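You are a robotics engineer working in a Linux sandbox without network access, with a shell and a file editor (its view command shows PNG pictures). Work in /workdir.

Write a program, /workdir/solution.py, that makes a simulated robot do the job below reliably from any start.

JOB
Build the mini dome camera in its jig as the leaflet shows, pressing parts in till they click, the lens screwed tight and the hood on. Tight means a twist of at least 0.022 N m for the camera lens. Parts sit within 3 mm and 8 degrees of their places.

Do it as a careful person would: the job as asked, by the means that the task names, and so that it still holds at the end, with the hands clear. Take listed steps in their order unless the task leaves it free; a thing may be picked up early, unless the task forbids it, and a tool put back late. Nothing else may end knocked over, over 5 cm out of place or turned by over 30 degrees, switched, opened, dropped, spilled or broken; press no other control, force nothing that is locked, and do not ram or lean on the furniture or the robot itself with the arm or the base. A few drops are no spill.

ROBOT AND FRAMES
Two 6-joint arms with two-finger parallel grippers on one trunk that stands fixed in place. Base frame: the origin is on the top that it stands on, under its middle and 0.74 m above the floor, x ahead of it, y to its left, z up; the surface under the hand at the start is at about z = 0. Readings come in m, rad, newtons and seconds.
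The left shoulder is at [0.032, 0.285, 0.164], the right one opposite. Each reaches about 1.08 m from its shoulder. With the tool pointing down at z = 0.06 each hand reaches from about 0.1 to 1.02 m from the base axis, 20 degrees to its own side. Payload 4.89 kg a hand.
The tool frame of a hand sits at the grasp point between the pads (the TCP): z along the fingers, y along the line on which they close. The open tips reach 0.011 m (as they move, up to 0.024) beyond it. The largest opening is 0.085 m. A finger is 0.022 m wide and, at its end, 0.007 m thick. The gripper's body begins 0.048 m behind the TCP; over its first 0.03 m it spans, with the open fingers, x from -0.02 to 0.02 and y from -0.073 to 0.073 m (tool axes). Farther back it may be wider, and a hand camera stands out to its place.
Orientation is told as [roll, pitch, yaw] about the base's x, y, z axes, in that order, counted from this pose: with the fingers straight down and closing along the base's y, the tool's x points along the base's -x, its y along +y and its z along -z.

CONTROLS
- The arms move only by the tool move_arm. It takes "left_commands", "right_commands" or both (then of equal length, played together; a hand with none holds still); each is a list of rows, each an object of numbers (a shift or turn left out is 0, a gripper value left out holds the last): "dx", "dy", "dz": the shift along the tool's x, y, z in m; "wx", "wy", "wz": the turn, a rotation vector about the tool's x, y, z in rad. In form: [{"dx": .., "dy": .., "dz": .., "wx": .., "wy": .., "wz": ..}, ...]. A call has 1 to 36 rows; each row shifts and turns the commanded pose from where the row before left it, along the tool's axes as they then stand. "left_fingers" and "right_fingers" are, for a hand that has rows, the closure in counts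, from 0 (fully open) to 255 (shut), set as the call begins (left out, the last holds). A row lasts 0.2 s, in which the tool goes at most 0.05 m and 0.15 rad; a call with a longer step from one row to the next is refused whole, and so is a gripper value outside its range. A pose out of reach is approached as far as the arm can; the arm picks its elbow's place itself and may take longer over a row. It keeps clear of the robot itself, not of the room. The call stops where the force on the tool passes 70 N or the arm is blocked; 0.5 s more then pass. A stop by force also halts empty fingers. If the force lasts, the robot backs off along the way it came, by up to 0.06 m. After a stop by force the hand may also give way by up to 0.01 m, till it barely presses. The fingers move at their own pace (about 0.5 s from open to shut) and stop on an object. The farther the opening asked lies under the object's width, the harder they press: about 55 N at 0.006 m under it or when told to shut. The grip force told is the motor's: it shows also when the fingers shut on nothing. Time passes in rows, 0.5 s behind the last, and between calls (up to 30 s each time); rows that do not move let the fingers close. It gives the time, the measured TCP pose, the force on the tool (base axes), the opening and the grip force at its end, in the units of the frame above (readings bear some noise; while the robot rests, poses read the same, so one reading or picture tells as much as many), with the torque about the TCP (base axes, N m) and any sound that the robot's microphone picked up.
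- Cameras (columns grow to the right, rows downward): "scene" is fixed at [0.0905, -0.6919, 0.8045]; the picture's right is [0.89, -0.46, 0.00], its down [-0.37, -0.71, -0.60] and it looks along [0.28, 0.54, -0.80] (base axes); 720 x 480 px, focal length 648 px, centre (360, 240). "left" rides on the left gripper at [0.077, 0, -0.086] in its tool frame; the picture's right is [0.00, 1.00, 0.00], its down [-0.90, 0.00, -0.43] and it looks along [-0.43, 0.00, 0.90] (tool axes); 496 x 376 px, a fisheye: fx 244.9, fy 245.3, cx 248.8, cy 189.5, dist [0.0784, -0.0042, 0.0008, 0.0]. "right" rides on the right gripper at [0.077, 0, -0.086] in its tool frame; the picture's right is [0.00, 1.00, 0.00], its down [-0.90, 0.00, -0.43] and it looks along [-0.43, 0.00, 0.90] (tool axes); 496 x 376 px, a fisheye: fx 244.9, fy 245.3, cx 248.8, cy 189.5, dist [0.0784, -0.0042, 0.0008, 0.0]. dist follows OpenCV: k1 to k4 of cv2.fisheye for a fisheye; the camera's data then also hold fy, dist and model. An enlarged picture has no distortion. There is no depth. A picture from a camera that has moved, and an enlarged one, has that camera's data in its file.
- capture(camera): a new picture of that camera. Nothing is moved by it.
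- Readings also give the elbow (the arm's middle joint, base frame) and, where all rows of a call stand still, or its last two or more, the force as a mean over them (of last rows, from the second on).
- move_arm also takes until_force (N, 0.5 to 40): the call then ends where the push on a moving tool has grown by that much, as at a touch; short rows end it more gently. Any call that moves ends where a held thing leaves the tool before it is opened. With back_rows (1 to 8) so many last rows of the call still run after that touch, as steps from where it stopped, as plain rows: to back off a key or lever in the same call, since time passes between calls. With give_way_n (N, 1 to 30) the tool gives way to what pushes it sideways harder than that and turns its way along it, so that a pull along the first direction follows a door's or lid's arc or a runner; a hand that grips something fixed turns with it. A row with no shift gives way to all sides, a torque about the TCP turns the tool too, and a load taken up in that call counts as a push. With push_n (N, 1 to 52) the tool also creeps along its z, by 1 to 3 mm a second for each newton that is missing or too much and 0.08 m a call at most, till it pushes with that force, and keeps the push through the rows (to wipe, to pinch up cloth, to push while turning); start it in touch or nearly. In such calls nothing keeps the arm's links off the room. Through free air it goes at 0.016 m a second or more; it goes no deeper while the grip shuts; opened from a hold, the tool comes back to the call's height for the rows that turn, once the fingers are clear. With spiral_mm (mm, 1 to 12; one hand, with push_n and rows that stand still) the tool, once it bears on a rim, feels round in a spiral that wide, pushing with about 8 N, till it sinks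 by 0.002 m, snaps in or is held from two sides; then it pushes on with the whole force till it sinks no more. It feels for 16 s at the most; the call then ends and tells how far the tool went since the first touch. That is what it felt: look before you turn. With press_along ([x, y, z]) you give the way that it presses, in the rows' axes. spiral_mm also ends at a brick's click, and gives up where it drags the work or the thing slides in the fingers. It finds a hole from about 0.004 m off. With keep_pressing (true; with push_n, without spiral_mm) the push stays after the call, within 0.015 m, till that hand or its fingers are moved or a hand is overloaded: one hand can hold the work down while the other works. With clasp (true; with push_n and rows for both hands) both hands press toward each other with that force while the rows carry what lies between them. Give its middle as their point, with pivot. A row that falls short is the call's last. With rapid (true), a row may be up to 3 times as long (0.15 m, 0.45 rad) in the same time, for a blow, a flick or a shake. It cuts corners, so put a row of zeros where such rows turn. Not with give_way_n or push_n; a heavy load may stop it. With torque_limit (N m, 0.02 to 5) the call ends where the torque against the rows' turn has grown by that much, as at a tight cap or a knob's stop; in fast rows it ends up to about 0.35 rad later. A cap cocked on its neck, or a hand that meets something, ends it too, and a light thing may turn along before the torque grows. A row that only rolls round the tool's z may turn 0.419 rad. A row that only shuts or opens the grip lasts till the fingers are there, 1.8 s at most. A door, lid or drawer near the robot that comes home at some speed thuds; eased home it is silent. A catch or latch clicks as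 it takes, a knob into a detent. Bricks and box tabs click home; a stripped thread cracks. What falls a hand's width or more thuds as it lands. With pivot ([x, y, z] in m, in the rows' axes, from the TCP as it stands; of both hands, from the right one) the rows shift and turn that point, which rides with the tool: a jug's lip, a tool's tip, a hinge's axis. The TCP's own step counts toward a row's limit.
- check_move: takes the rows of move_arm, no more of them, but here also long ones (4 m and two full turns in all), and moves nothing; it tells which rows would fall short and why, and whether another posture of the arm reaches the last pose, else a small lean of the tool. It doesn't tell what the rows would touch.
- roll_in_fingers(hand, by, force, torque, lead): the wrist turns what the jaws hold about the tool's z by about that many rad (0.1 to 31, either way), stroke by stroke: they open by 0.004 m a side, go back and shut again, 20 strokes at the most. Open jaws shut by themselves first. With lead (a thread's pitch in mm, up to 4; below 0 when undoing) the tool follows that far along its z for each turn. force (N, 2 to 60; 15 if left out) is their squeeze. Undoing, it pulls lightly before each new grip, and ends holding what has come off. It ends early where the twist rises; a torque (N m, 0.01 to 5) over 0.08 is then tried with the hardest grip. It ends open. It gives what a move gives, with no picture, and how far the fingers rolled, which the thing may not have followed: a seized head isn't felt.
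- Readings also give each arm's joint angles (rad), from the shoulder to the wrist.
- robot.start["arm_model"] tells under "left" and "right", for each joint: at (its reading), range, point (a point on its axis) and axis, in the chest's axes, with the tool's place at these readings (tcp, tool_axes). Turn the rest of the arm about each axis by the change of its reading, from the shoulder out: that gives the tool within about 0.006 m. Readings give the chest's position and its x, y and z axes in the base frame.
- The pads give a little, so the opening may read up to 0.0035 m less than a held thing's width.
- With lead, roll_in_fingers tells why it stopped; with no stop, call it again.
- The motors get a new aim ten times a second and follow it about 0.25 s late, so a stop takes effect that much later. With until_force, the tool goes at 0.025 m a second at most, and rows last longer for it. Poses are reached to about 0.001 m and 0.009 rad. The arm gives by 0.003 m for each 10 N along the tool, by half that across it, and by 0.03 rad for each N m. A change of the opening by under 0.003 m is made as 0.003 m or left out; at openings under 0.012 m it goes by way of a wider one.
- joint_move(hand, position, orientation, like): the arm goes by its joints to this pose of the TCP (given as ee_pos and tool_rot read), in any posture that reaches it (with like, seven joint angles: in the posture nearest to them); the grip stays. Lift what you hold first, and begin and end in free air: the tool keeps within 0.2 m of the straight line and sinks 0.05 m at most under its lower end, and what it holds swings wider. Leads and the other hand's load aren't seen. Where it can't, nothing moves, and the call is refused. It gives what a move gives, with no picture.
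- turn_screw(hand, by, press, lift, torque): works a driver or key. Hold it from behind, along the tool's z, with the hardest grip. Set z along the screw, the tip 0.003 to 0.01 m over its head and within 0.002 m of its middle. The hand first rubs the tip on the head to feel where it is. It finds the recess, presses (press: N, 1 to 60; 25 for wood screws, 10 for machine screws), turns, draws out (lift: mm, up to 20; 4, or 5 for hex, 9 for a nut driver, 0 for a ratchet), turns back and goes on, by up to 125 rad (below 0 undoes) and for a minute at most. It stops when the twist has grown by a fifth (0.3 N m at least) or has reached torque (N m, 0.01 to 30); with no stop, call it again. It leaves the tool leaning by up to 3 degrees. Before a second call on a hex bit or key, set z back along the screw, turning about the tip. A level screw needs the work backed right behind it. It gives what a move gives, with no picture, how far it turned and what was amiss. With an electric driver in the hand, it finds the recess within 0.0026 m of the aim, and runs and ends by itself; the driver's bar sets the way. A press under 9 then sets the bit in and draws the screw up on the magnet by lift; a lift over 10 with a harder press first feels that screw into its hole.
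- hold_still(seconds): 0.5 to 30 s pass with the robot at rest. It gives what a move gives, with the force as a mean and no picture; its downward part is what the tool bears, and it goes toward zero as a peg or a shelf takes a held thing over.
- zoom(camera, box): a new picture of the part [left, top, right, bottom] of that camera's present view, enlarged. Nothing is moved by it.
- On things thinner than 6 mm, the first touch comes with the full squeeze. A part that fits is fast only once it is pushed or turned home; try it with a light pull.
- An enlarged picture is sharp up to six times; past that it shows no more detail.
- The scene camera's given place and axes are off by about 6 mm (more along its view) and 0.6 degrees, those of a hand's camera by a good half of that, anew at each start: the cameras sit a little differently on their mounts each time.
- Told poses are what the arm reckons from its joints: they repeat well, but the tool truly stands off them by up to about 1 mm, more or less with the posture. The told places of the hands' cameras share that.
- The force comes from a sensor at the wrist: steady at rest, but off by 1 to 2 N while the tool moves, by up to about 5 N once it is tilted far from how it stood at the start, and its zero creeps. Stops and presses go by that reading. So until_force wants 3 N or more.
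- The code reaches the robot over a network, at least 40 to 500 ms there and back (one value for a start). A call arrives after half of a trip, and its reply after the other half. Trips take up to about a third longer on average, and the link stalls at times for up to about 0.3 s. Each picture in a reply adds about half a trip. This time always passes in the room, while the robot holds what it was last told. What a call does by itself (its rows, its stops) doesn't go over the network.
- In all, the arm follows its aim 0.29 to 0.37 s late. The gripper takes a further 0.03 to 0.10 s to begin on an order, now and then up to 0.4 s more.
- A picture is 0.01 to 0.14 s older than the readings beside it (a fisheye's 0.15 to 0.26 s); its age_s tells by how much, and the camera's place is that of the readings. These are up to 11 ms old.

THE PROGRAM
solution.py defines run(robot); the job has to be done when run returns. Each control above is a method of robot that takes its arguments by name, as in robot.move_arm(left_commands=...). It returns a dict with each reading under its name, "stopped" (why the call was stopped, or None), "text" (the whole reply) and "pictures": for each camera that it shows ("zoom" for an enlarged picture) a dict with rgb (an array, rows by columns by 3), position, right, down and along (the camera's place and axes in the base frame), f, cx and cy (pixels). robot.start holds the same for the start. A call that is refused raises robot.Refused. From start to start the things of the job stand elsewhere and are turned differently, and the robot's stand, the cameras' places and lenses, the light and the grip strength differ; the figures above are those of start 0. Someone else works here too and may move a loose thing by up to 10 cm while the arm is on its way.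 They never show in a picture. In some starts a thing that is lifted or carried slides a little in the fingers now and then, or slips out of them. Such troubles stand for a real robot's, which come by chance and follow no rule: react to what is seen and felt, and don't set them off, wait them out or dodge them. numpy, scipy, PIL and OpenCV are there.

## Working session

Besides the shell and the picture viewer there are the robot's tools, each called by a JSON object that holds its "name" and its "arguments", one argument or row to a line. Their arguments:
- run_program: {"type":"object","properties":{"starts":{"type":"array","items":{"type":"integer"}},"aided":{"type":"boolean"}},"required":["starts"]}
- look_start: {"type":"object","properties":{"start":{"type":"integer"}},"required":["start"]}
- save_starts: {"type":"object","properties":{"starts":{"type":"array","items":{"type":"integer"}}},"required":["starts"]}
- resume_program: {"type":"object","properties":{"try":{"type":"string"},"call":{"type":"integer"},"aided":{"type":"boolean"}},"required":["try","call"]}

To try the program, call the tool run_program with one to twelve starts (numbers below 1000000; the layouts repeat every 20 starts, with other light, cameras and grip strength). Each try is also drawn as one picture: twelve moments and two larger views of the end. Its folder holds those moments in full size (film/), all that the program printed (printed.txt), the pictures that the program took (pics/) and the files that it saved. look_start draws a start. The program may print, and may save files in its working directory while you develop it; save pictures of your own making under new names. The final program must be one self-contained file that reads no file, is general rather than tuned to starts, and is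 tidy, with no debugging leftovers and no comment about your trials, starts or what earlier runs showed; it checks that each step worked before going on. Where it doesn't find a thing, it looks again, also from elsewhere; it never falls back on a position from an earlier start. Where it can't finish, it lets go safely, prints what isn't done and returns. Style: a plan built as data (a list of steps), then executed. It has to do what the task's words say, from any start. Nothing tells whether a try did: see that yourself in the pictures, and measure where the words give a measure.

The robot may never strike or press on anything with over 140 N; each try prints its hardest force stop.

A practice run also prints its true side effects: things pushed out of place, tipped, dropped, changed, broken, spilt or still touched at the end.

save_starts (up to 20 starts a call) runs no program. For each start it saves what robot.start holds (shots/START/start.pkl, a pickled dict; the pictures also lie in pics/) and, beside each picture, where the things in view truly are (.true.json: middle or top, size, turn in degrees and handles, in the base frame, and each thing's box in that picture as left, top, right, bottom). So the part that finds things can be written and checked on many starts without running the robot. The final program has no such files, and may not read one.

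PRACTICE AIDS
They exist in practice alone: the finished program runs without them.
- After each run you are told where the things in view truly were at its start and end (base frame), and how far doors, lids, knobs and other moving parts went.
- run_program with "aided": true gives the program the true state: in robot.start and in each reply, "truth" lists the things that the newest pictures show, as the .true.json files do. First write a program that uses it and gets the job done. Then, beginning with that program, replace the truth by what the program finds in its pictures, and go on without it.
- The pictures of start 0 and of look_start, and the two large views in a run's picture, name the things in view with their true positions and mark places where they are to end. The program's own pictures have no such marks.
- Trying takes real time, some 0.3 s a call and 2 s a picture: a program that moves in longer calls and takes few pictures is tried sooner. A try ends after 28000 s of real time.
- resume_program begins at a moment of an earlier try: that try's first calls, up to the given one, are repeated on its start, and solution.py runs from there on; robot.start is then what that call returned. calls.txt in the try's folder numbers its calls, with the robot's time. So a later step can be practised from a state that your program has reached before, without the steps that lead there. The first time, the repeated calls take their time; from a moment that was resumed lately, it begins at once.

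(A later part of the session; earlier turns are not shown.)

```bash
cd /workdir/dev; cat h_assembly.py
```

```text
# ---------------------------------------------------------------- building the camera

ATTEMPTS = 8          # at each step
TIGHT = 0.022         # the twist on the lens, in N m


@dataclass(frozen=True)
class Step:
    """How a part goes in. Heights are in mm above its seat."""
    part: Part
    then: tuple           # the Builder's methods that check it and make it fast
    clear: float          # above this height it can touch nothing
    mouth: float          # here it enters what guides it
    inside: float = 2.3   # below this height it has surely done so
    drop: float = 0.0     # it is let go here, as the fingers can't follow it farther
    push: float = 0.0     # the force, in N, with which it is pushed home in the grip
    clicks: bool = True
    thumb: tuple = ()     # the height, and the opening, at which fingertips can press on it


class Builder(Hands):
    """Fits parts to the base."""

    def __init__(self, robot):
        super().__init__(robot)
        self.fitter = None      # the arm that set the last part in
        self.clicks_due = 0     # clicks, less pops, that are heard if all that is fitted holds

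    @property
    def clicked(self):
        return self.readings["clicks"] >= self.clicks_due

    def check_base(self, arm):
        """Looks where exactly the base stands, as seen from this hand in this posture."""
        bench = self.bench
        mark = CIRCUIT_BOARD if CIRCUIT_BOARD in bench.fitted and arm.part is not HOOD else BASE
        view = arm.look(bench.middle(mark), mark.shape.radius + 5 * MM)
        held = [(arm.part.shape, arm.tool @ arm.hold)] if arm.part else []
        fits = [refine(mark.shape, bench.places[mark] @ spin(yaw), [view], UNMOVED, 2.5 * MM, bench.bodies(without=[mark]) + held)
                for yaw in (0, -0.06, 0.06, -0.12, 0.12)]
        place, _ = best([(fits[0][0], 1.06 * fits[0][1]), *fits[1:]])
        change = place @ inverse(bench.places[mark])
        for part in bench.fitted:
            bench.places[part] = change @ bench.places[part]

    def press(self, arm, most, lowest, till_click=True):
        """Presses down ever harder till it clicks or the tool is as low, or the force as high, as it may be; then eases off."""
        for _ in range(16):
            if (till_click and self.clicked) or arm.load[2] > most - 1.5 or arm.tool[2, 3] < lowest:
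                break
            arm.bear(min(most, arm.load[2] + 6))
        for _ in range(4):
            if arm.load[2] > 4 or np.linalg.norm(arm.load[:2]) > 3:
                arm.bear(1)

    def insert(self, step):
        """Fetches the part and sets it into its seat."""
        part, bench = step.part, self.bench
        lift = pose((step.drop + 1.1) * MM * Z) if step.drop else np.eye(4)
        stance = self.fetch(part, bench.places[BASE] @ part.seat @ lift)
        arm, seat = stance.arm, inverse(bench.places[BASE]) @ stance.place @ inverse(lift)

        def tool_at(height):
            return shifted(bench.places[BASE] @ seat, height * MM * Z) @ inverse(arm.hold)

        def height():
            return (arm.tool @ arm.hold - bench.places[BASE] @ seat)[2, 3] / MM

        def inside(margin=0.0):
            return height() < step.inside + margin or (step.clicks and self.clicked)

        self.clicks_due = self.readings["clicks"] + step.clicks
        if step.push > 5:
            arm.set_opening(arm.grip.width - FIRM)
        self.travel(arm, tool_at(step.clear + 12))
        for _ in range(3):
            self.check_hold(arm)
            self.check_base(arm)
            arm.move(tool_at(step.clear + 10))
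            if arm.feel_to(tool_at(step.mouth + 2), 4):
                arm.settle(tool_at(step.mouth + 2))
                arm.feel_to(tool_at(step.drop or -2), 4)
            self.check_grip(arm)
            if step.push and not inside():
                arm.feel_round()
            if inside(0.6):
                break
            arm.move(shifted(arm.tool, (step.clear + 12 - height()) * MM * Z), stride=0.008)
        else:
            raise Setback(f"the {part.name} doesn't go into its seat")
        if step.push:
            self.press(arm, step.push, tool_at(-3)[2, 3], step.clicks)
        self.withdraw(arm, arm.grip.openings[1])
        self.fitter, bench.places[part] = arm, bench.places[BASE] @ seat
        bench.fitted.append(part)

    def inspect(self, step):
        """Looks whether the part lies in its seat; if not, it counts as loose again."""
        part, bench = step.part, self.bench
        seat, others = bench.places[part], bench.bodies(without=[part])
        views = self.views_of(bench.middle(part), max(0.03, part.shape.radius + 0.012), self.fitter)
        seated = refine(part.shape, seat, views, (MM, MM, MM, 0.015, 0.015, 0.1), 2 * MM, others)
        guesses = [pose(seat[:3, 3], rotation) for rotation in [seat[:3, :3], *leaning_turns(seat[:3, :3], (0.1, 0.3))]]
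        astray, merit = match(part.shape, guesses, lattice(8 * MM, MM, np.arange(0, step.mouth + 4, 2) * MM), views, RESTING, others)
        place, merit = best([seated, (astray, merit - 0.06)])
        if merit < GLIMPSED or distance(place, seat) > 2.5 * MM or angle_between(place[:3, 2], Z) > 0.06:
            bench.fitted.remove(part)
            bench.places[part] = place
            raise Setback(f"the {part.name} doesn't lie in its seat")

    def over_axis(self, arm, point, opening, yaws):
        """The upright tool pose, at the easiest of some yaws, that has the fingertips at a point."""
        return min((tool_down(point + tip_length(opening) * Z, yaw) for yaw in yaws), key=lambda tool: strain(arm, tool))

    def click(self, step):
        """Presses the part with the fingertips, ever harder, till it clicks."""
        if self.clicked:
            return
        arm, (height, opening) = self.fitter, MM * np.array(step.thumb)
        yaws = turn_between(np.eye(4), self.bench.places[BASE])[2] + np.pi / 4 * np.array([-3, -1, 1, 3])
        tool = self.over_axis(arm, apply(self.bench.places[step.part], height * Z), opening, yaws)
        self.lead(arm)
        self.travel(arm, shifted(tool, 45 * MM * Z), opening)
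        if arm.feel_to(shifted(tool, 5 * MM * Z)):
            arm.settle(shifted(tool, 5 * MM * Z))
            arm.feel_to(shifted(tool, -2 * MM * Z), 4)
        if distance(arm.tool, tool) < 4 * MM:
            self.press(arm, 56, tool[2, 3] - 4 * MM)
        arm.play([{"dz": -0.018}] * 3)
        if not self.clicked:
            self.inspect(step)
            raise Setback(f"the {step.part.name} hasn't clicked")

    def stroke(self, arm, push):
        """Turns what the fingers hold bit by bit, more slowly once it resists; tells whether it is tight."""
        idle, turned, twist, surplus = arm.twist_at_rest(), 0.0, 0.0, 0.0
        while turned < 1.35 and surplus < 2.4 * TIGHT:
            roll = 0.045 if twist > 0.9 * TIGHT else 0.138
            arm.bear(push, roll)
            turned, twist = turned + roll, arm.twist - idle
            surplus = max(0.0, surplus + twist - TIGHT)
        return surplus >= 2.4 * TIGHT

    def screw(self, step):
        """Turns the lens in with a light grip, bearing on it so that the base doesn't turn along."""
        arm, width = self.fitter, step.part.pinches[0].width * MM
        level = self.over_axis(arm, apply(self.bench.places[step.part], 5.3 * MM * Z), width, np.arange(-1.5, 1.6, 0.25))
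        start, loose, tight = level @ spin(-0.7), width + 8 * MM, False
        self.travel(arm, shifted(start, 20 * MM * Z), loose)
        self.check_base(arm)
        start[:2, 3] = self.bench.places[step.part][:2, 3]
        arm.feel_to(shifted(start, 3 * MM * Z))
        arm.settle(shifted(start, 3 * MM * Z))
        for number in range(24):
            arm.feel_to(start)
            arm.set_opening(width - 2.5 * MM)
            if not arm.gripping:
                break
            tight = self.stroke(arm, push=7 if number else 0)
            if tight:
                break
            arm.set_opening(loose)
            start[:2, 3] = arm.tool[:2, 3]
            arm.move(shifted(arm.tool, 3 * MM * Z), shifted(start, 3 * MM * Z))
        self.withdraw(arm, loose)
        if not tight:
            raise Setback(f"the {step.part.name} doesn't get tight")

    def square_up(self, _):
        """Sets the base straight in its jig, by closing the fingers loosely round its gland."""
        arm, board = self.fitter, self.bench.board
        yaws = turn_between(np.eye(4), board)[2] + np.array([0, np.pi])
        tool = self.over_axis(arm, self.bench.places[BASE][:3, 3] + board[:3, :3] @ [69 * MM, 0, 1.8 * MM], 10 * MM, yaws)
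        self.travel(arm, shifted(tool, 20 * MM * Z), 32 * MM)
        arm.feel_to(tool)
        if distance(arm.tool, tool) < 2 * MM:
            for opening in (22, 16, 10):
                arm.set_opening(opening * MM)
        self.withdraw(arm, 32 * MM)

    def carry_out(self, step):
        self.free_hands()
        if BASE not in self.bench.places:
            self.set_up()
        if step.part not in self.bench.fitted:
            self.insert(step)
        for action in step.then:
            getattr(self, action)(step)

    def clear_away(self):
        self.free_hands()
        for arm in self.arms:
            self.park(arm)


PLAN = [
    Step(RING, ("inspect",), clear=8.5, mouth=8.5, inside=9.4, drop=8.5, clicks=False),
    Step(CIRCUIT_BOARD, ("click",), clear=17, mouth=12, push=6, thumb=(2.8, 22)),
    Step(MICROPHONE, ("click",), clear=5, mouth=4, push=18, thumb=(14.1, 0)),
    Step(SPEAKER, ("click",), clear=5, mouth=4, push=18, thumb=(13.2, 0)),
    Step(POWER_MODULE, ("click",), clear=6, mouth=5, push=18, thumb=(17.1, 0)),
    Step(PAN_RING, ("click",), clear=8, mouth=5, inside=3, push=18, thumb=(6, 0)),
    Step(EYEBALL, ("click",), clear=20, mouth=8.2, inside=5, push=18, thumb=(28.8, 0)),
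    Step(SENSOR, ("click",), clear=7, mouth=6, inside=4, push=18, thumb=(16.9, 0)),
    Step(LAMP, ("inspect", "click"), clear=11, mouth=11, inside=9, drop=1.8, push=4, clicks=False, thumb=(10.9, 0)),
    Step(LENS, ("inspect", "screw", "click"), clear=5, mouth=5, inside=3.2, drop=2.3, clicks=False, thumb=(15.6, 0)),
    Step(LINER, ("inspect", "click"), clear=50, mouth=25, inside=20, push=8, clicks=False, thumb=(50.3, 0)),
    Step(HOOD, ("click", "square_up"), clear=69, mouth=6, push=32, thumb=(37, 64)),
]


def persist(action, robot):
    """Begins an action again after each setback; tells whether it came to its end."""
    for _ in range(ATTEMPTS):
        try:
            action()
            return True
        except (Setback, robot.Refused) as setback:
            print(f"Setback: {setback}.")
    return False


def run(robot):
    builder = Builder(robot)
    for number, step in enumerate(PLAN):
        if not persist(lambda: builder.carry_out(step), robot):
            print("Not done:", ", ".join(later.part.name for later in PLAN[number:]))
            break
        print(f"The {step.part.name} is in.")
    persist(builder.clear_away, robot)
```

```bash
cd /workdir/dev; cat d_arms.py g_job.py
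```

```text
# ---------------------------------------------------------------- the arms

STILL = {"dz": 0.0}
WRIST = -0.24 * Z     # in the tool's frame
ELBOW_ROOM = 0.26     # how far a wrist has to keep from the axis of either shoulder
WIDE_OPEN = 85 * MM
GIVE = MM * np.array([0.1, 0.1, 0.28])   # of an arm, for each newton across and along the tool


def tool_down(position, yaw=0.0):
    return pose(position, turn(yaw * Z) @ np.diag([-1.0, 1.0, -1.0]))


def tip_length(opening):
    """How far the fingertips reach beyond the tool's origin at an opening."""
    return MM * np.interp(opening / MM, [0, 8, 18, 35, 52, 68, 85], [24, 24.4, 24.2, 23.3, 20.6, 16.8, 11.1])


@cache
def hand_boxes(opening):
    """The gripper as boxes (low corner, high corner) in the tool's frame."""
    side, tip = opening / 2 / MM, tip_length(opening) / MM
    finger = [((-11, side, tip - 6), (11, side + 7, tip)), ((-11, side, tip - 42), (11, side + 13, tip - 6)),
              ((-14, side + 2, tip - 62), (14, side + 31, tip - 40))]
    mirrored = [((low[0], -high[1], low[2]), (high[0], -low[1], high[2])) for low, high in finger]
    knuckles = 63 + 0.28 * side
    body = [((-20, -knuckles, -95), (20, knuckles, -46)), ((-40, -42, -310), (40, 42, -85)),
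            ((-55, -30, -122), (-30, 30, -83)), ((38, -20, -135), (100, 20, -80))]
    return MM * np.array(finger + mirrored + body)


@cache
def hand_points(opening):
    """Points on the gripper's boxes, closest together on the fingertips."""
    clouds = []
    for number, (low, high) in enumerate(hand_boxes(opening)):
        spacing = 2.5 * MM if number in (0, 3) else 8 * MM if number < 6 else 25 * MM
        lines = [np.linspace(start, end, int((end - start) / spacing) + 2) for start, end in zip(low, high)]
        grid = np.stack(np.meshgrid(*lines), -1).reshape(-1, 3)
        clouds.append(grid[(np.isclose(grid, low) | np.isclose(grid, high)).sum(1) > 1])
    return np.vstack(clouds)


class Arm:
    """One arm: its kinematics, its readings and its straight moves."""

    def __init__(self, robot, readings, side):
        self.robot, self.readings, self.side = robot, readings, side
        self.sign = 1 if side == "left" else -1
        model, real = readings["arm_model"][side], [0, 1, 3, 4, 5, 6]
        chest = pose(readings["chest position"], np.transpose(readings["chest axes"]))
        self.zero, self.limits = np.array(model["at"])[real], np.array(model["range"])[real]
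        self.points = apply(chest, model["point"])[real]
        self.axes = unit(np.array(model["axis"])[real]) @ chest[:3, :3].T
        self.rest = chest @ pose(model["tcp"], Rotation.from_matrix(np.transpose(model["tool_axes"])).as_matrix())
        self.lens = readings["pictures"][side]
        self.camera_on_tool = inverse(self.tool) @ camera_pose(self.lens)
        self.shoulders = self.points[0] * np.array([[1, 1, 0], [1, -1, 0]])
        self.mount, self.board_colour = np.eye(4), None
        self.blocked = []                          # tool poses that it didn't get to
        self.unloaded = np.zeros(3)                # what the wrist's force reads in free air
        self.part = self.grip = self.hold = None   # what the hand holds, how, and its pose in the tool's frame

    def reading(self, name):
        return np.array(self.readings[f"{self.side}_{name}"])

    @property
    def tool(self):
        lean = Rotation.from_euler("xyz", self.reading("tool_rot")).as_matrix()
        return pose(self.reading("ee_pos"), lean @ tool_down((0, 0, 0))[:3, :3])

    @property
    def opening(self):
        return float(self.reading("grip_width"))

    @property
    def gripping(self):
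        return self.opening > 1.5 * MM and self.reading("gripper_force") > 5

    @property
    def load(self):
        return self.reading("contact_force") - self.unloaded

    @property
    def twist(self):
        return self.reading("ft_torque")[2]

    @property
    def fingers(self):
        boxes = hand_boxes(self.opening)[:6] / MM
        return Shape(*(block(*(high - low)[:2], low[2], high[2], "dark", (low + high)[:2] / 2) for low, high in boxes)), self.tool

    def forward(self, joints):
        """The tool's pose, and each joint's axis and a point on it."""
        chain, axes, points = np.eye(4), [], []
        for axis, point, rotation in zip(self.axes, self.points, turn((joints - self.zero)[:, None] * self.axes)):
            axes.append(chain[:3, :3] @ axis)
            points.append(apply(chain, point))
            chain = chain @ pose(point - rotation @ point, rotation)
        return chain @ self.rest, np.array(axes), np.array(points)

    def outward(self, tool):
        """The shift that brings the wrist far enough from the shoulders."""
        spans = apply(tool, WRIST) * [1, 1, 0] - self.shoulders
        return (unit(spans) * np.maximum(0, ELBOW_ROOM - np.linalg.norm(spans, axis=1))[:, None]).sum(0)

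    def solve(self, goal, margin=0.12):
        """The joint angles that put the tool at the goal, or None where they would be near a limit."""
        joints = self.zero.copy()
        for weight in [0] * 3 + [1] * 14:
            tool, axes, points = self.forward(joints)
            swing = Rotation.from_matrix(shortest_turn(tool[:3, 2], goal[:3, 2])).as_rotvec()
            miss = np.r_[goal[:3, 3] - tool[:3, 3], weight * swing]
            if weight and np.linalg.norm(miss) < 1e-3:
                roll = turn_between(tool, goal) @ axes[5]
                joints[5] = (joints[5] + roll + np.pi) % (2 * np.pi) - np.pi
                return joints if (np.abs(joints - self.limits.mean(1)) < np.ptp(self.limits, axis=1) / 2 - margin).all() else None
            slopes = np.vstack([np.cross(axes, tool[:3, 3] - points).T, axes.T])
            step = np.linalg.solve(slopes.T @ slopes + 1e-5 * np.eye(6), slopes.T @ miss)
            joints += step / max(1.0, np.abs(step).max() / 0.6)
        return None

    def way(self, goals, stride=0.035):
        """Poses that lead straight from goal to goal, rolling the way round that the wrist allows."""
        way, wrist = [self.tool], self.reading("joint angles")[-1]
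        sense = np.sign(self.axes[5] @ self.rest[:3, 2])
        for goal in goals:
            here = way[-1]
            swing = Rotation.from_matrix(shortest_turn(here[:3, 2], goal[:3, 2])).as_rotvec()
            roll = turn_between(pose(rotation=turn(swing) @ here[:3, :3]), goal) @ goal[:3, 2]
            joints = self.solve(goal, margin=0)
            if joints is not None:
                roll += 2 * np.pi * round((sense * (joints[5] - wrist) - roll) / (2 * np.pi))
                wrist = joints[5]
            count = int(np.ceil(max(distance(here, goal) / stride, np.hypot(np.linalg.norm(swing), roll) / 0.14)))
            way += [nudged(here, share * np.r_[goal[:3, 3] - here[:3, 3], swing]) @ spin(share * roll)
                    for share in np.linspace(0, 1, count + 1)[1:]]
        return way

    def call(self, control, **arguments):
        reply = getattr(self.robot, control)(**arguments)
        self.readings.update((name, value) for name, value in reply.items() if name.startswith(("left_", "right_")))
        for line in reply["text"].splitlines():
            if line.startswith("heard"):
                self.readings["clicks"] += line.count("snap") - line.count("pop")
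        return reply

    def play(self, rows, opening=None, **options):
        if opening is not None:
            options[f"{self.side}_fingers"] = int(np.clip(round(255 * (1 - opening / WIDE_OPEN)), 0, 255))
        for first in range(0, len(rows), 36):
            reply = self.call("move_arm", **{f"{self.side}_commands": rows[first:first + 36]}, **options)
            if reply["stopped"]:
                break
        return reply

    def follow(self, way, **options):
        """Goes along the poses; tells whether the tool got to the last."""
        steps = [inverse(before) @ after for before, after in zip(way, way[1:])]
        rows = [dict(zip(("dx", "dy", "dz", "wx", "wy", "wz"), np.r_[step[:3, 3], turn_between(np.eye(4), step)].tolist()))
                for step in steps]
        reply = self.play(rows + [STILL] * 2, **options)
        return (not reply["stopped"] and distance(self.tool, way[-1]) < 8 * MM
                and np.linalg.norm(turn_between(self.tool, way[-1])) < 0.05)

    def move(self, *goals, stride=0.035, **options):
        return self.follow(self.way(goals, stride), **options)

    def feel_to(self, goal, force=6):
        """Goes gently toward the goal; tells whether it got there without meeting anything."""
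        return self.move(goal, stride=0.004, until_force=force)

    def settle(self, goal):
        """Sways about a goal in free air, less and less, so that no joint sticks short of it."""
        aim = goal
        for _ in range(3):
            self.move(*(shifted(aim, np.full(3, sway * MM)) for sway in (1.3, -1.1, 0.9, -0.7, 0.5, -0.3, 0)), until_force=8)
            miss = np.r_[goal[:3, 3] - self.tool[:3, 3], turn_between(self.tool, goal)]
            if np.linalg.norm(miss * [1, 1, 0.5, 0.04, 0.04, 0.04]) < 0.4 * MM:
                break
            aim = nudged(self.tool, 0.8 * miss)
        self.unloaded = self.reading("contact_force")

    def set_opening(self, opening):
        self.play([STILL] * 3, max(0.0, opening))

    def bear(self, force, roll=0.0):
        """Shifts the tool so that it bears down with about this force and not sideways; it may roll clockwise meanwhile."""
        self.move(nudged(self.tool, np.r_[GIVE * (self.load - force * Z), -roll * Z]))

    def feel_round(self):
        """Feels in a spiral for a hole below."""
        self.play([STILL] * 5, push_n=10, spiral_mm=3, press_along=(-self.tool[2, :3]).tolist())

    def twist_at_rest(self):
        return np.mean([self.call("hold_still", seconds=0.5)[f"{self.side}_ft_torque"][2] for _ in range(4)])

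    def look(self, point, radius):
        """An enlarged picture of what lies within the radius of a point."""
        ray = apply(inverse(self.tool @ self.camera_on_tool @ self.mount), point)
        off_axis = angle_between(ray, Z)
        bent = off_axis * (1 + sum(k * off_axis ** (2 * n + 2) for n, k in enumerate(self.lens["dist"])))
        middle = np.array([self.lens["cx"], self.lens["cy"]]) + self.lens["f"] * bent * unit(ray[:2])
        size = np.array(self.lens["rgb"].shape[1::-1])
        half = int(np.clip(self.lens["f"] * radius / np.linalg.norm(ray), 42, size[1] / 2 - 1))
        middle = np.clip(middle, half, size - half).astype(int)
        picture = self.call("zoom", camera=self.side, box=np.r_[middle - half, middle + half].tolist())["pictures"]["zoom"]
        return View(picture, self.mount, [self.fingers], self.board_colour)


# ---------------------------------------------------------------- looking for parts

CLEAR = 0.11          # hands and what they hold travel above this height
STAND_OFF = 0.085     # a hand looks from this far back before it takes a part
SURVEYS = (           # for each look over the bench: the hands' x, the left hand's stops in y, the right hand's
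    (0.42, (0.36, 0.15), (-0.48, -0.27, -0.06)),
    (0.46, (0.66, 0.46, 0.26, 0.05), (-0.68, -0.38, -0.16)),
    (0.57, (0.55, 0.33, 0.11), (-0.55, -0.33, -0.11)),
)


class Setback(Exception):
    """A step went wrong and has to be begun again."""


def backed(tool, by):
    return tool @ pose(-by * Z)


class Scout:
    """Moves the hands over the bench and finds things with their cameras."""

    def __init__(self, robot):
        self.readings = dict(robot.start, clicks=0)
        self.arms = [Arm(robot, self.readings, side) for side in ("left", "right")]
        self.bench = Bench()
        self.surveys = cycle(SURVEYS)

    def check_grip(self, arm):
        part = arm.part
        if part and not arm.gripping:
            self.bench.last_seen[part] = apply(arm.tool @ arm.hold, part.shape.middle) * [1, 1, 0]
            arm.part = None
            raise Setback(f"the {part.name} slipped out of the fingers")

    def travel(self, arm, goal, opening=None):
        """Goes up, across and down, over the parts and clear of the leaflet and the shoulders."""
        points = hand_points(round(arm.opening, 2))
        if arm.part:
            points = np.vstack([points, apply(arm.hold, arm.part.shape.corners)])
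        for height in np.arange(CLEAR, 0.35, 0.04):
            ends = [shifted(end, max(0.0, height - apply(end, points)[:, 2].min()) * Z) for end in (arm.tool, goal)]
            way = arm.way([*ends, goal])
            way[1:-1] = [shifted(tool, arm.outward(tool)) for tool in way[1:-1]]
            if self.bench.leaflet is None or all(self.bench.behind_leaflet(apply(tool, points)).max() < -4 * MM for tool in way):
                break
        arrived = arm.follow(way, opening=opening)
        self.check_grip(arm)
        if not arrived:
            arm.blocked.append(goal)
            raise Setback(f"the {arm.side} arm didn't get through")

    def park(self, arm):
        spot = tool_down([0.5, 0.36 * arm.sign, 0.6])
        if distance(arm.tool, spot) > 0.02:
            self.travel(arm, spot)

    def lead(self, arm):
        """Gives one arm the bench to itself."""
        self.park(self.arms[arm is self.arms[0]])

    def survey(self):
        """For each arm, pictures of its half of the bench; each time from other places."""
        x, *stops = next(self.surveys)
        views = {arm: [] for arm in self.arms}
        for arm, line in zip(self.arms, stops):
            self.lead(arm)
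            for y in line:
                self.travel(arm, tool_down([x, y, 0.36]), WIDE_OPEN)
                views[arm] += [arm.look([x + ahead, y, 0], 0.135) for ahead in (-0.17, 0.03)]
        return views

    def set_up(self):
        """Finds the base and the parts, and learns how each hand's camera sits."""
        views = self.survey()
        for arm in self.arms:
            arm.board_colour = board_colour([view.rgb for view in views[arm]])
            for view in views[arm]:
                view.board_colour = arm.board_colour
        everything = sum(views.values(), [])
        base, _ = self.bench.find_base(everything)
        if base is None:
            raise Setback("the base is nowhere to be seen")
        for arm in self.arms[::-1]:
            base = self.calibrate(arm, base)
            for view in views[arm]:
                view.camera = view.told @ arm.mount
        self.bench.places[BASE] = base
        self.bench.find_fixtures(everything)
        for thorough in (False, True):
            for parts in LOOK_ALIKES:
                self.bench.spot(parts, everything, thorough)

    def calibrate(self, arm, base):
        self.lead(arm)
        middle, views = base[:3, 3], []
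        level = min(np.arange(-1.5, 1.5, 0.1), key=lambda yaw: strain(arm, tool_down(middle + 0.2 * Z, yaw)))
        for height, yaw, radius in ((0.29, 0, 0.1), (0.117, -2, 0.075), (0.117, 0, 0.075), (0.117, 2, 0.075)):
            self.travel(arm, tool_down(middle + height * Z, level + yaw))
            views.append(arm.look(middle, radius))
        mount, base, support = fit_mount(views, base)
        if support < 0.62:
            raise Setback(f"the {arm.side} camera doesn't show the base clearly")
        arm.mount = mount
        return base

    def viewpoints(self, arm, point, back, along):
        """Two tool poses from which the arm's camera sees a point from different sides, best along a direction."""
        options, chosen = [], []
        for lean, way, yaw in product((0, 0.25, 0.5), circle(1, 0, count=8), np.arange(-2.5, 3, 0.5)):
            tool = backed(pose(point, turn(lean * way) @ tool_down(point, yaw)[:3, :3]), back)
            points = apply(tool, hand_points(WIDE_OPEN))
            if (lean or way[0] == 1) and points[:, 2].min() > 0.095 and self.bench.behind_leaflet(points).max() < -0.015:
                options.append((tool, unit(apply(tool, arm.camera_on_tool[:3, 3]) - point)))
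        for _ in range(2):
            costs = [(abs(angle_between(sight, Z) - 0.5) + 0.1 * tool[0, 0] + 0.2 * angle_between(tool[:3, 2], -Z)
                      + sum(2 * max(0.0, 0.8 - angle_between(sight, before)) for _, before in chosen)
                      + 1.5 * (1 - abs(sight @ along)), (tool, sight)) for tool, sight in options]
            view = cheapest(costs, lambda option: (strain(arm, option[0]), option))[1]
            chosen += [view] if view else []
        return [tool for tool, _ in chosen]

    def views_of(self, point, radius, arm=None, back=0.115, along=np.zeros(3)):
        arm = arm or self.arms[int(point[1] < self.bench.places[BASE][1, 3] + 0.02)]
        self.lead(arm)
        views = []
        for tool in self.viewpoints(arm, point, back, along):
            self.travel(arm, tool, WIDE_OPEN)
            views.append(arm.look(point, radius))
        return views

    def identify(self, part, point):
        """Looks closely at a point, and notes the exact pose of the part, or of a look-alike, that lies there."""
        bench = self.bench
        kin = [each for parts in LOOK_ALIKES if part in parts for each in parts if each not in bench.fitted]
        here = {each: bench.places[each] for each in kin
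                if each in bench.places and np.linalg.norm(bench.middle(each) - point) < each.shape.radius}
        for each in here:
            bench.lose(each)
        axis = here[part][:3, 2] * [1, 1, 0] if part is MICROPHONE and here else np.zeros(3)
        views = self.views_of(point, part.shape.radius + 0.025, along=axis)
        fits = {part: bench.fit(part, views, point, True, here.get(part))}
        if fits[part][1] < SURE:
            fits.update({each: bench.fit(each, views, point, True, here.get(each)) for each in kin if each is not part})
        winner = max(fits, key=lambda each: fits[each][1] + 0.05 * (each is part))
        if fits[winner][1] > FOUND:
            if winner in bench.places:
                bench.last_seen[part] = bench.middle(winner)
            bench.places[winner] = bench.level_off(winner, fits[winner][0])

    def search(self, part):
        """Looks for a part round where it was last or else all over the bench, and closely at what resembles it."""
        bench = self.bench
        kin = [each for parts in LOOK_ALIKES if part in parts for each in parts if each not in bench.fitted]
        if part in bench.last_seen:
            views, doubles = self.views_of(bench.last_seen.pop(part), 0.14, back=0.28), []
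        else:
            views, doubles = sum(self.survey().values(), []), [bench.middle(each) for each in kin if each in bench.places]
        bench.spot(kin, views, True)
        points = [bench.middle(part)] if part in bench.places else []
        for point in [*points, *bench.clues_to(part, views)[:4], *doubles]:
            self.identify(part, point)
            if part in bench.places:
                return
        bench.last_seen.pop(part, None)

    def locate(self, part):
        """Finds a loose part's exact pose."""
        if part in self.bench.places:
            self.identify(part, self.bench.middle(part))
        for _ in range(2):
            if part not in self.bench.places:
                self.search(part)
        if part not in self.bench.places:
            raise Setback(f"the {part.name} is nowhere to be seen")


# ---------------------------------------------------------------- handling parts

LIGHT, FIRM = 3.3 * MM, 7 * MM    # grips, by how far the fingers aim under a part's width


class Hands(Scout):
    """Takes parts, passes them on and sets them down."""

    def close_on(self, stance, part):
        """From just behind a stance, moves in and shuts the fingers on the part."""
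        arm, grip, tool = stance.arm, stance.grip, stance.tool
        near = backed(tool, 12 * MM)
        if arm.feel_to(near, 8):
            arm.settle(near)
            arm.feel_to(tool)
        if distance(arm.tool, tool) < 2.5 * MM:
            arm.set_opening(grip.width - LIGHT)
            if arm.gripping and arm.opening < grip.width + 2 * MM:
                hold = inverse(arm.tool) @ stance.place
                arm.part, arm.grip, arm.hold = part, grip, shifted(hold, (inverse(grip.tool) - hold)[1, 3] * Y)
                return
        self.withdraw(arm, grip.openings[1])
        raise Setback(f"the fingers didn't get round the {part.name}")

    def withdraw(self, arm, opening):
        arm.set_opening(opening)
        arm.part = None
        arm.play([{"dz": -0.016}] * 4)

    def take(self, stance, part):
        arm, bench = stance.arm, self.bench
        self.lead(arm)
        self.travel(arm, backed(stance.tool, STAND_OFF), stance.grip.openings[1])
        view = arm.look(bench.middle(part), part.shape.radius + 0.02)
        place, merit = match(part.shape, [stance.place], lattice(3 * MM, 0.5 * MM), [view], UNMOVED, bench.bodies(without=[part]))
        if merit < GLIMPSED:
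            raise Setback(f"the {part.name} isn't where it was")
        self.close_on(Stance(arm, stance.grip, place), part)
        del bench.places[part]
        arm.move(shifted(arm.tool, 0.04 * Z), stride=0.008)
        self.check_grip(arm)

    def check_hold(self, arm):
        """Looks how the part sits in the fingers: as it was taken, or plainly slid or swung."""
        part, shape = arm.part, arm.part.shape
        view = arm.look(apply(arm.tool @ arm.hold, shape.middle), shape.radius + 0.02).relative_to(arm.tool)
        self.check_grip(arm)
        steady = refine(shape, arm.hold, [view], (1.5 * MM, 0.4 * MM, 0.7 * MM, 0.01, 0.015, 0.01), 2 * MM)
        pads = pose((tip_length(arm.opening) - 3 * MM) * Z)
        swung = [pads @ spin(angle, Y) @ inverse(pads) @ arm.hold for angle in np.arange(-0.45, 0.46, 0.09)]
        down = unit(-arm.tool[2, :3] * [1, 0, 1])
        slides = np.array([by * down + aside * np.cross(down, Y) for by in np.arange(-6, 10, 0.5) for aside in (-0.6, 0, 0.6)])
        slid, merit = match(shape, swung, slides * MM, [view], (MM, 0.4 * MM, MM, 0.02, 0.1, 0.02))
        moved = view.project(apply(slid, shape.corners)) - view.project(apply(steady[0], shape.corners))
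        shows = np.linalg.norm(moved, axis=1).max() * view.pixel_size(slid[:3, 3]) > MM
        arm.hold = slid if shows and merit > max(0.65, steady[1] + 0.07) else steady[0]

    def hand_over(self, give, receive):
        giver, taker, part = give.arm, receive.arm, give.arm.part
        self.travel(giver, give.place @ inverse(giver.hold))
        self.travel(taker, backed(receive.tool, 0.06), receive.grip.openings[1])
        self.check_hold(giver)
        place = giver.tool @ giver.hold
        view = taker.look(apply(place, part.shape.middle), part.shape.radius + 0.02)
        view.bodies.append(giver.fingers)
        seen, _ = refine(part.shape, place, [view], (MM, MM, MM, 0.02, 0.02, 0.02), 2.5 * MM)
        self.close_on(Stance(taker, receive.grip, seen @ inverse(give.place) @ receive.place), part)
        self.withdraw(giver, give.grip.openings[1])
        self.park(giver)

    def set_down(self, arm, tool):
        """Lowers what the hand holds until it rests, with the tool at about this pose, and lets go."""
        self.travel(arm, shifted(tool, 15 * MM * Z))
        arm.feel_to(shifted(tool, -3 * MM * Z), 4)
        self.bench.places[arm.part] = arm.tool @ arm.hold
        self.withdraw(arm, arm.grip.openings[1])

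    def free_hands(self):
        """Sets whatever is still in a hand on a free spot."""
        for arm in self.arms:
            self.check_grip(arm)
            if arm.part:
                self.lead(arm)
                spot, shape = self.bench.free_spot(arm.part), arm.part.shape
                lowest = max(tip_length(arm.opening), apply(arm.hold, shape.corners)[:, 2].max())
                offset = apply(arm.hold, shape.middle) * [1, 1, 0] + lowest * Z
                tools = [tool_down(spot, yaw) @ pose(-offset) for yaw in np.arange(-1.5, 1.6, 0.5)]
                self.set_down(arm, min(tools, key=lambda tool: strain(arm, tool)))

    def set_aside(self, part):
        """Moves a part whose pose is known to a free spot; tells whether there is a way to."""
        stances = route_aside(self.bench, part, self.arms)
        if stances:
            self.take(stances[0], part)
            self.set_down(stances[1].arm, stances[1].place @ inverse(stances[1].arm.hold))
        return bool(stances)

    def fetch(self, part, end):
        """Gets the part into the hand that can set it at the end; gives the stance in which to do so."""
        self.locate(part)
        for other in list(self.bench.lying_on(part)):
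            self.locate(other)
            if other in self.bench.lying_on(part) and self.set_aside(other):
                self.locate(part)
        stances = route(self.bench, part, end, self.arms)
        if (not stances or angle_between(stances[-1].tool[:3, 2], -Z) > 0.3) and self.set_aside(part):
            self.locate(part)
            stances = route(self.bench, part, end, self.arms)
        if not stances:
            raise Setback(f"no grip on the {part.name} is free")
        self.take(stances[0], part)
        if len(stances) > 2:
            self.hand_over(*stances[1:3])
        return stances[-1]
```

```bash
cd /workdir/dev; cat tail_dev.py; cat build.py
```

```text
import pickle,json,os,time
ALL=[BASE,RING,CIRCUIT_BOARD,MICROPHONE,SPEAKER,POWER_MODULE,PAN_RING,EYEBALL,SENSOR,LAMP,LENS,LINER,HOOD]
NAME={BASE:'mini dome base',RING:'sealing ring',CIRCUIT_BOARD:'round circuit board',MICROPHONE:'microphone',SPEAKER:'speaker',POWER_MODULE:'power module',PAN_RING:'pan ring',EYEBALL:'camera eyeball',SENSOR:'image sensor',LAMP:'infrared lamp ring',LENS:'camera lens',LINER:'dome liner',HOOD:'mini dome hood'}
BY={p.name:p for p in ALL}; SH={id(p.shape):p for p in ALL}
LOG=open('log.txt','w',buffering=1); _print=print
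SET=[]
def print(*a):
    _print('>>',*a,file=LOG)
    if a[0].startswith('Setback'): SET.append(a)
def log(*a): _print(*a,file=LOG)
class Spy:
    n=0; truth={}
    def __init__(s,robot): s.r=robot; s.start=robot.start; s.Refused=robot.Refused
    def __getattr__(s,name):
        def f(**k):
            Spy.n+=1; r=getattr(s.r,name)(**k)
            if r.get('clock',0)>s.start['clock']+2200 or len(SET)>7: raise KeyboardInterrupt
            for t in r.get('truth',[]): Spy.truth[t['name']]=t
            if name=='zoom':
                if 'heard' in r['text']: log('  zoom heard',[l for l in r['text'].splitlines() if 'heard' in l])
            else:
                side='left' if 'left_commands' in k or k.get('hand')=='left' else 'right' if 'right_commands' in k else Spy.side
                Spy.side=side
                o={a:(np.round(b,3).tolist() if not isinstance(b,(str,bool)) else b) for a,b in k.items() if 'commands' not in a}
                extra=[l for l in r['text'].splitlines() if not l.startswith(('left','right','chest','clock','truth','head'))]
                extra=' | '.join(extra).replace('the force on the tool changed by as much as was asked; the commanded pose now lies on the row\'s line, as far along as the tool got','touch').replace('; the commanded pose is now the measured one','')
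                o=' '.join(f"{a.replace(side+'_','')}={b}" for a,b in o.items() if a not in('press_along','hand'))
                log(f"  #{Spy.n} {r['clock']:.0f}s {name[:4]} {side[0]} {len(k.get(side+'_commands',[]))} {o} p{np.round(np.array(r[side+'_ee_pos'])*1000,1).tolist()} F{np.round(r[side+'_contact_force'],1).tolist()} Tz{r[side+'_ft_torque'][2]} w{r[side+'_grip_width']*1000:.1f} g{r[side+'_gripper_force']:.0f}",('|| '+extra) if extra else '')
            return r
        return f
def overlay(view,bodies,gamma=0.7):
    im=(255*(view.rgb/255.)**gamma).astype(np.uint8)
    for k,(s,p) in enumerate(bodies):
        try: pts,pix,nr=view.edges_of(s,p,120,[b for j,b in enumerate(bodies) if j!=k])
        except Exception: continue
        for q in pix: cv2.circle(im,tuple(int(round((a-0.5)*16)) for a in q),12,[(0,255,0),(255,0,255),(255,255,0),(0,255,255)][k%4],-1,cv2.LINE_AA,4)
    return im[::-1,::-1]
PENDING=[]; _look=Arm.look; os.makedirs('ov',exist_ok=True); H=[]; VIEWS=open('views.pkl','wb')
def flush():
    h=H[0]
    while PENDING:
        n,v,tools=PENDING.pop(0)
        bodies=[(a.part.shape,t@a.hold) for a,t in zip(h.arms,tools) if a.part][:1]+[(p.shape,pl) for p,pl in h.bench.places.items() if v.sees(pl[:3,3],-100)]
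        cv2.imwrite(f'ov/{n:04d}.jpg',overlay(v,bodies)[...,::-1],[1,90])
def look(self,*a):
    v=_look(self,*a); h=H[0]; PENDING.append((Spy.n,v,[x.tool for x in h.arms])); log(f'  #{Spy.n} look {self.side}')
    pickle.dump(dict(n=Spy.n,side=self.side,told=v.told,mount=self.mount,f=v.focal,c=v.centre,png=cv2.imencode('.jpg',v.rgb,[1,97,cv2.IMWRITE_JPEG_SAMPLING_FACTOR,cv2.IMWRITE_JPEG_SAMPLING_FACTOR_444])[1],colour=self.board_colour,tool=self.tool,opening=self.opening,point=a[0],
        held=self.part and (self.part.name,self.hold),places={p.name:x for p,x in h.bench.places.items()},fitted=[p.name for p in h.bench.fitted],truth=dict(Spy.truth)),VIEWS); VIEWS.flush()
    return v
Arm.look=look
def off(a,b):
    return (np.round((b-a)[:3,3]*1000,1).tolist(),np.degrees(turn_between(a,b)).round(1).tolist())
def tr(p):
    t=Spy.truth.get(NAME[p]); return t and (np.round(np.array(t['centre'])*1000,1).tolist(),t.get('yaw'),t.get('tilt'))
STAGE=['']
def spy_on(name):
    f=globals()[name]
    def g(shape,first,*a,**k):
        STAGE.append(name)
        try: r=f(shape,first,*a,**k)
        finally: STAGE.pop()
        if STAGE[-1] in('take','check_hold','hand_over','inspect') and r[0] is not None:
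            ref=first if name=='refine' else first[len(first)//2 if STAGE[-1]=='check_hold' else 0]; c=pose(shape.middle)
            log(f'   {STAGE[-1]} {name} {SH[id(shape)].name}',*off(ref@c,r[0]@c),round(r[1],2))
        return r
    globals()[name]=g
spy_on('refine'); spy_on('match')
_fm=fit_mount
def fit_mount(*a):
    r=_fm(*a); log('   mount',*off(np.eye(4),r[0]),'base',*off(np.eye(4),r[1]),round(r[2],2)); return r
_fit=Bench.fit
def fit(self,part,*a):
    STAGE.append('fit')
    try: r=_fit(self,part,*a)
    finally: STAGE.pop()
    if STAGE[-1]=='identify': log('   fit',part.name,r[0] is not None and (np.round(apply(r[0],part.shape.middle)*1000,1).tolist(),r[0][:3,2].round(2).tolist()),round(r[1],2),'truth',tr(part))
    return r
Bench.fit=fit
def wrap(cls,name):
    f=getattr(cls,name)
    def g(self,*a,**k):
        if name not in('check_hold','check_base'): log(name.upper(),*[getattr(x,'part',x).name for x in a if isinstance(x,(Part,Step))],*[f'{x.arm.side} w{x.grip.width*1000:.0f} c{x.grip.cost:.1f} tilt{np.degrees(angle_between(x.tool[:3,2],-Z)):.0f}' for x in a if isinstance(x,Stance)])
        STAGE.append(name); b0=self.bench.places.get(BASE)
        try: return f(self,*a,**k)
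        finally:
            STAGE.pop(); flush()
            if name=='check_base': log('   check_base',*off(b0,self.bench.places[BASE]))
            if name=='set_up': log('   missing',[p.name for p in ALL if p not in self.bench.places])
    setattr(cls,name,g)
for n_ in('set_up','identify','search','take','check_hold','hand_over','set_down','check_base','insert','inspect','click','screw','square_up'): wrap(Builder,n_)
def save(h,tag):
    b=h.bench
    pickle.dump(dict(n=Spy.n,places={p.name:v for p,v in b.places.items()},fitted=[p.name for p in b.fitted],fix=(b.board,b.leaflet,b.stands),start=h.start0,readings={k:v for k,v in h.readings.items() if k!='pictures'},
      last={p.name:v for p,v in b.last_seen.items()},due=h.clicks_due,fitter=h.fitter and h.fitter.side,step=tag,
      arms=[(a.mount,a.board_colour,a.part and a.part.name,a.hold,a.grip and (a.grip.tool,a.grip.width)) for a in h.arms]),open(f'ck_{Spy.n}.pkl','wb')); log('CHECKPOINT',tag,Spy.n)
_carry=Builder.carry_out
def carry_out(self,step):
    if BASE in self.bench.places: save(self,step.part.name)
    _carry(self,step)
    if Spy.truth: log('   TRUE',step.part.name,tr(step.part),'base',tr(BASE))
Builder.carry_out=carry_out
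_B=Builder
def Builder(robot):
    global PLAN
    spy=robot
    if robot.start['clock']>0:
        ck=pickle.load(open(open('/workdir/dev/resume.txt').read().strip(),'rb')); now=robot.start; spy.start=ck['start']; h=_B(spy); b=h.bench; Spy.n=ck['n']
        h.readings.update(ck['readings']); h.readings.update({k:v for k,v in now.items() if k.startswith(('left_','right_'))})
        b.places={BY[k]:v for k,v in ck['places'].items()}; b.fitted=[BY[k] for k in ck['fitted']]; b.board,b.leaflet,b.stands=ck['fix']; b.last_seen={BY[k]:v for k,v in ck['last'].items()}
        h.clicks_due=ck['due']; h.fitter=ck['fitter'] and h.arms[ck['fitter']=='right']; next(h.surveys)
        for a,(m,c,p,ho,g) in zip(h.arms,ck['arms']): a.mount,a.board_colour,a.part,a.hold,a.grip=m,c,p and BY[p],ho,g and Grip(*g)
        del PLAN[:[s.part.name for s in PLAN].index(ck['step'])]
    else: h=_B(spy)
    h.start0=dict(spy.start); H.append(h); return h
_run=run
def run(robot):
    import traceback
    try: _run(Spy(robot))
    except KeyboardInterrupt: _print('WATCHDOG')
    except Exception: log(traceback.format_exc()); _print('CRASH')
    _print(*[l[3:].strip() for l in open('log.txt') if l.startswith('>>') and not l.endswith('is in.\n')],'fitted',len(H[0].bench.fitted)-1)
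import sys,glob
src=''.join(open(f).read() for f in sorted(glob.glob('/workdir/dev/[a-z]_*.py')))
for t in sys.argv[1:]: src+='\n\n'+open('/workdir/dev/'+t).read()
open('/workdir/solution.py','w').write(src); compile(src,'s','exec'); print(len(src.splitlines()),'lines')
```

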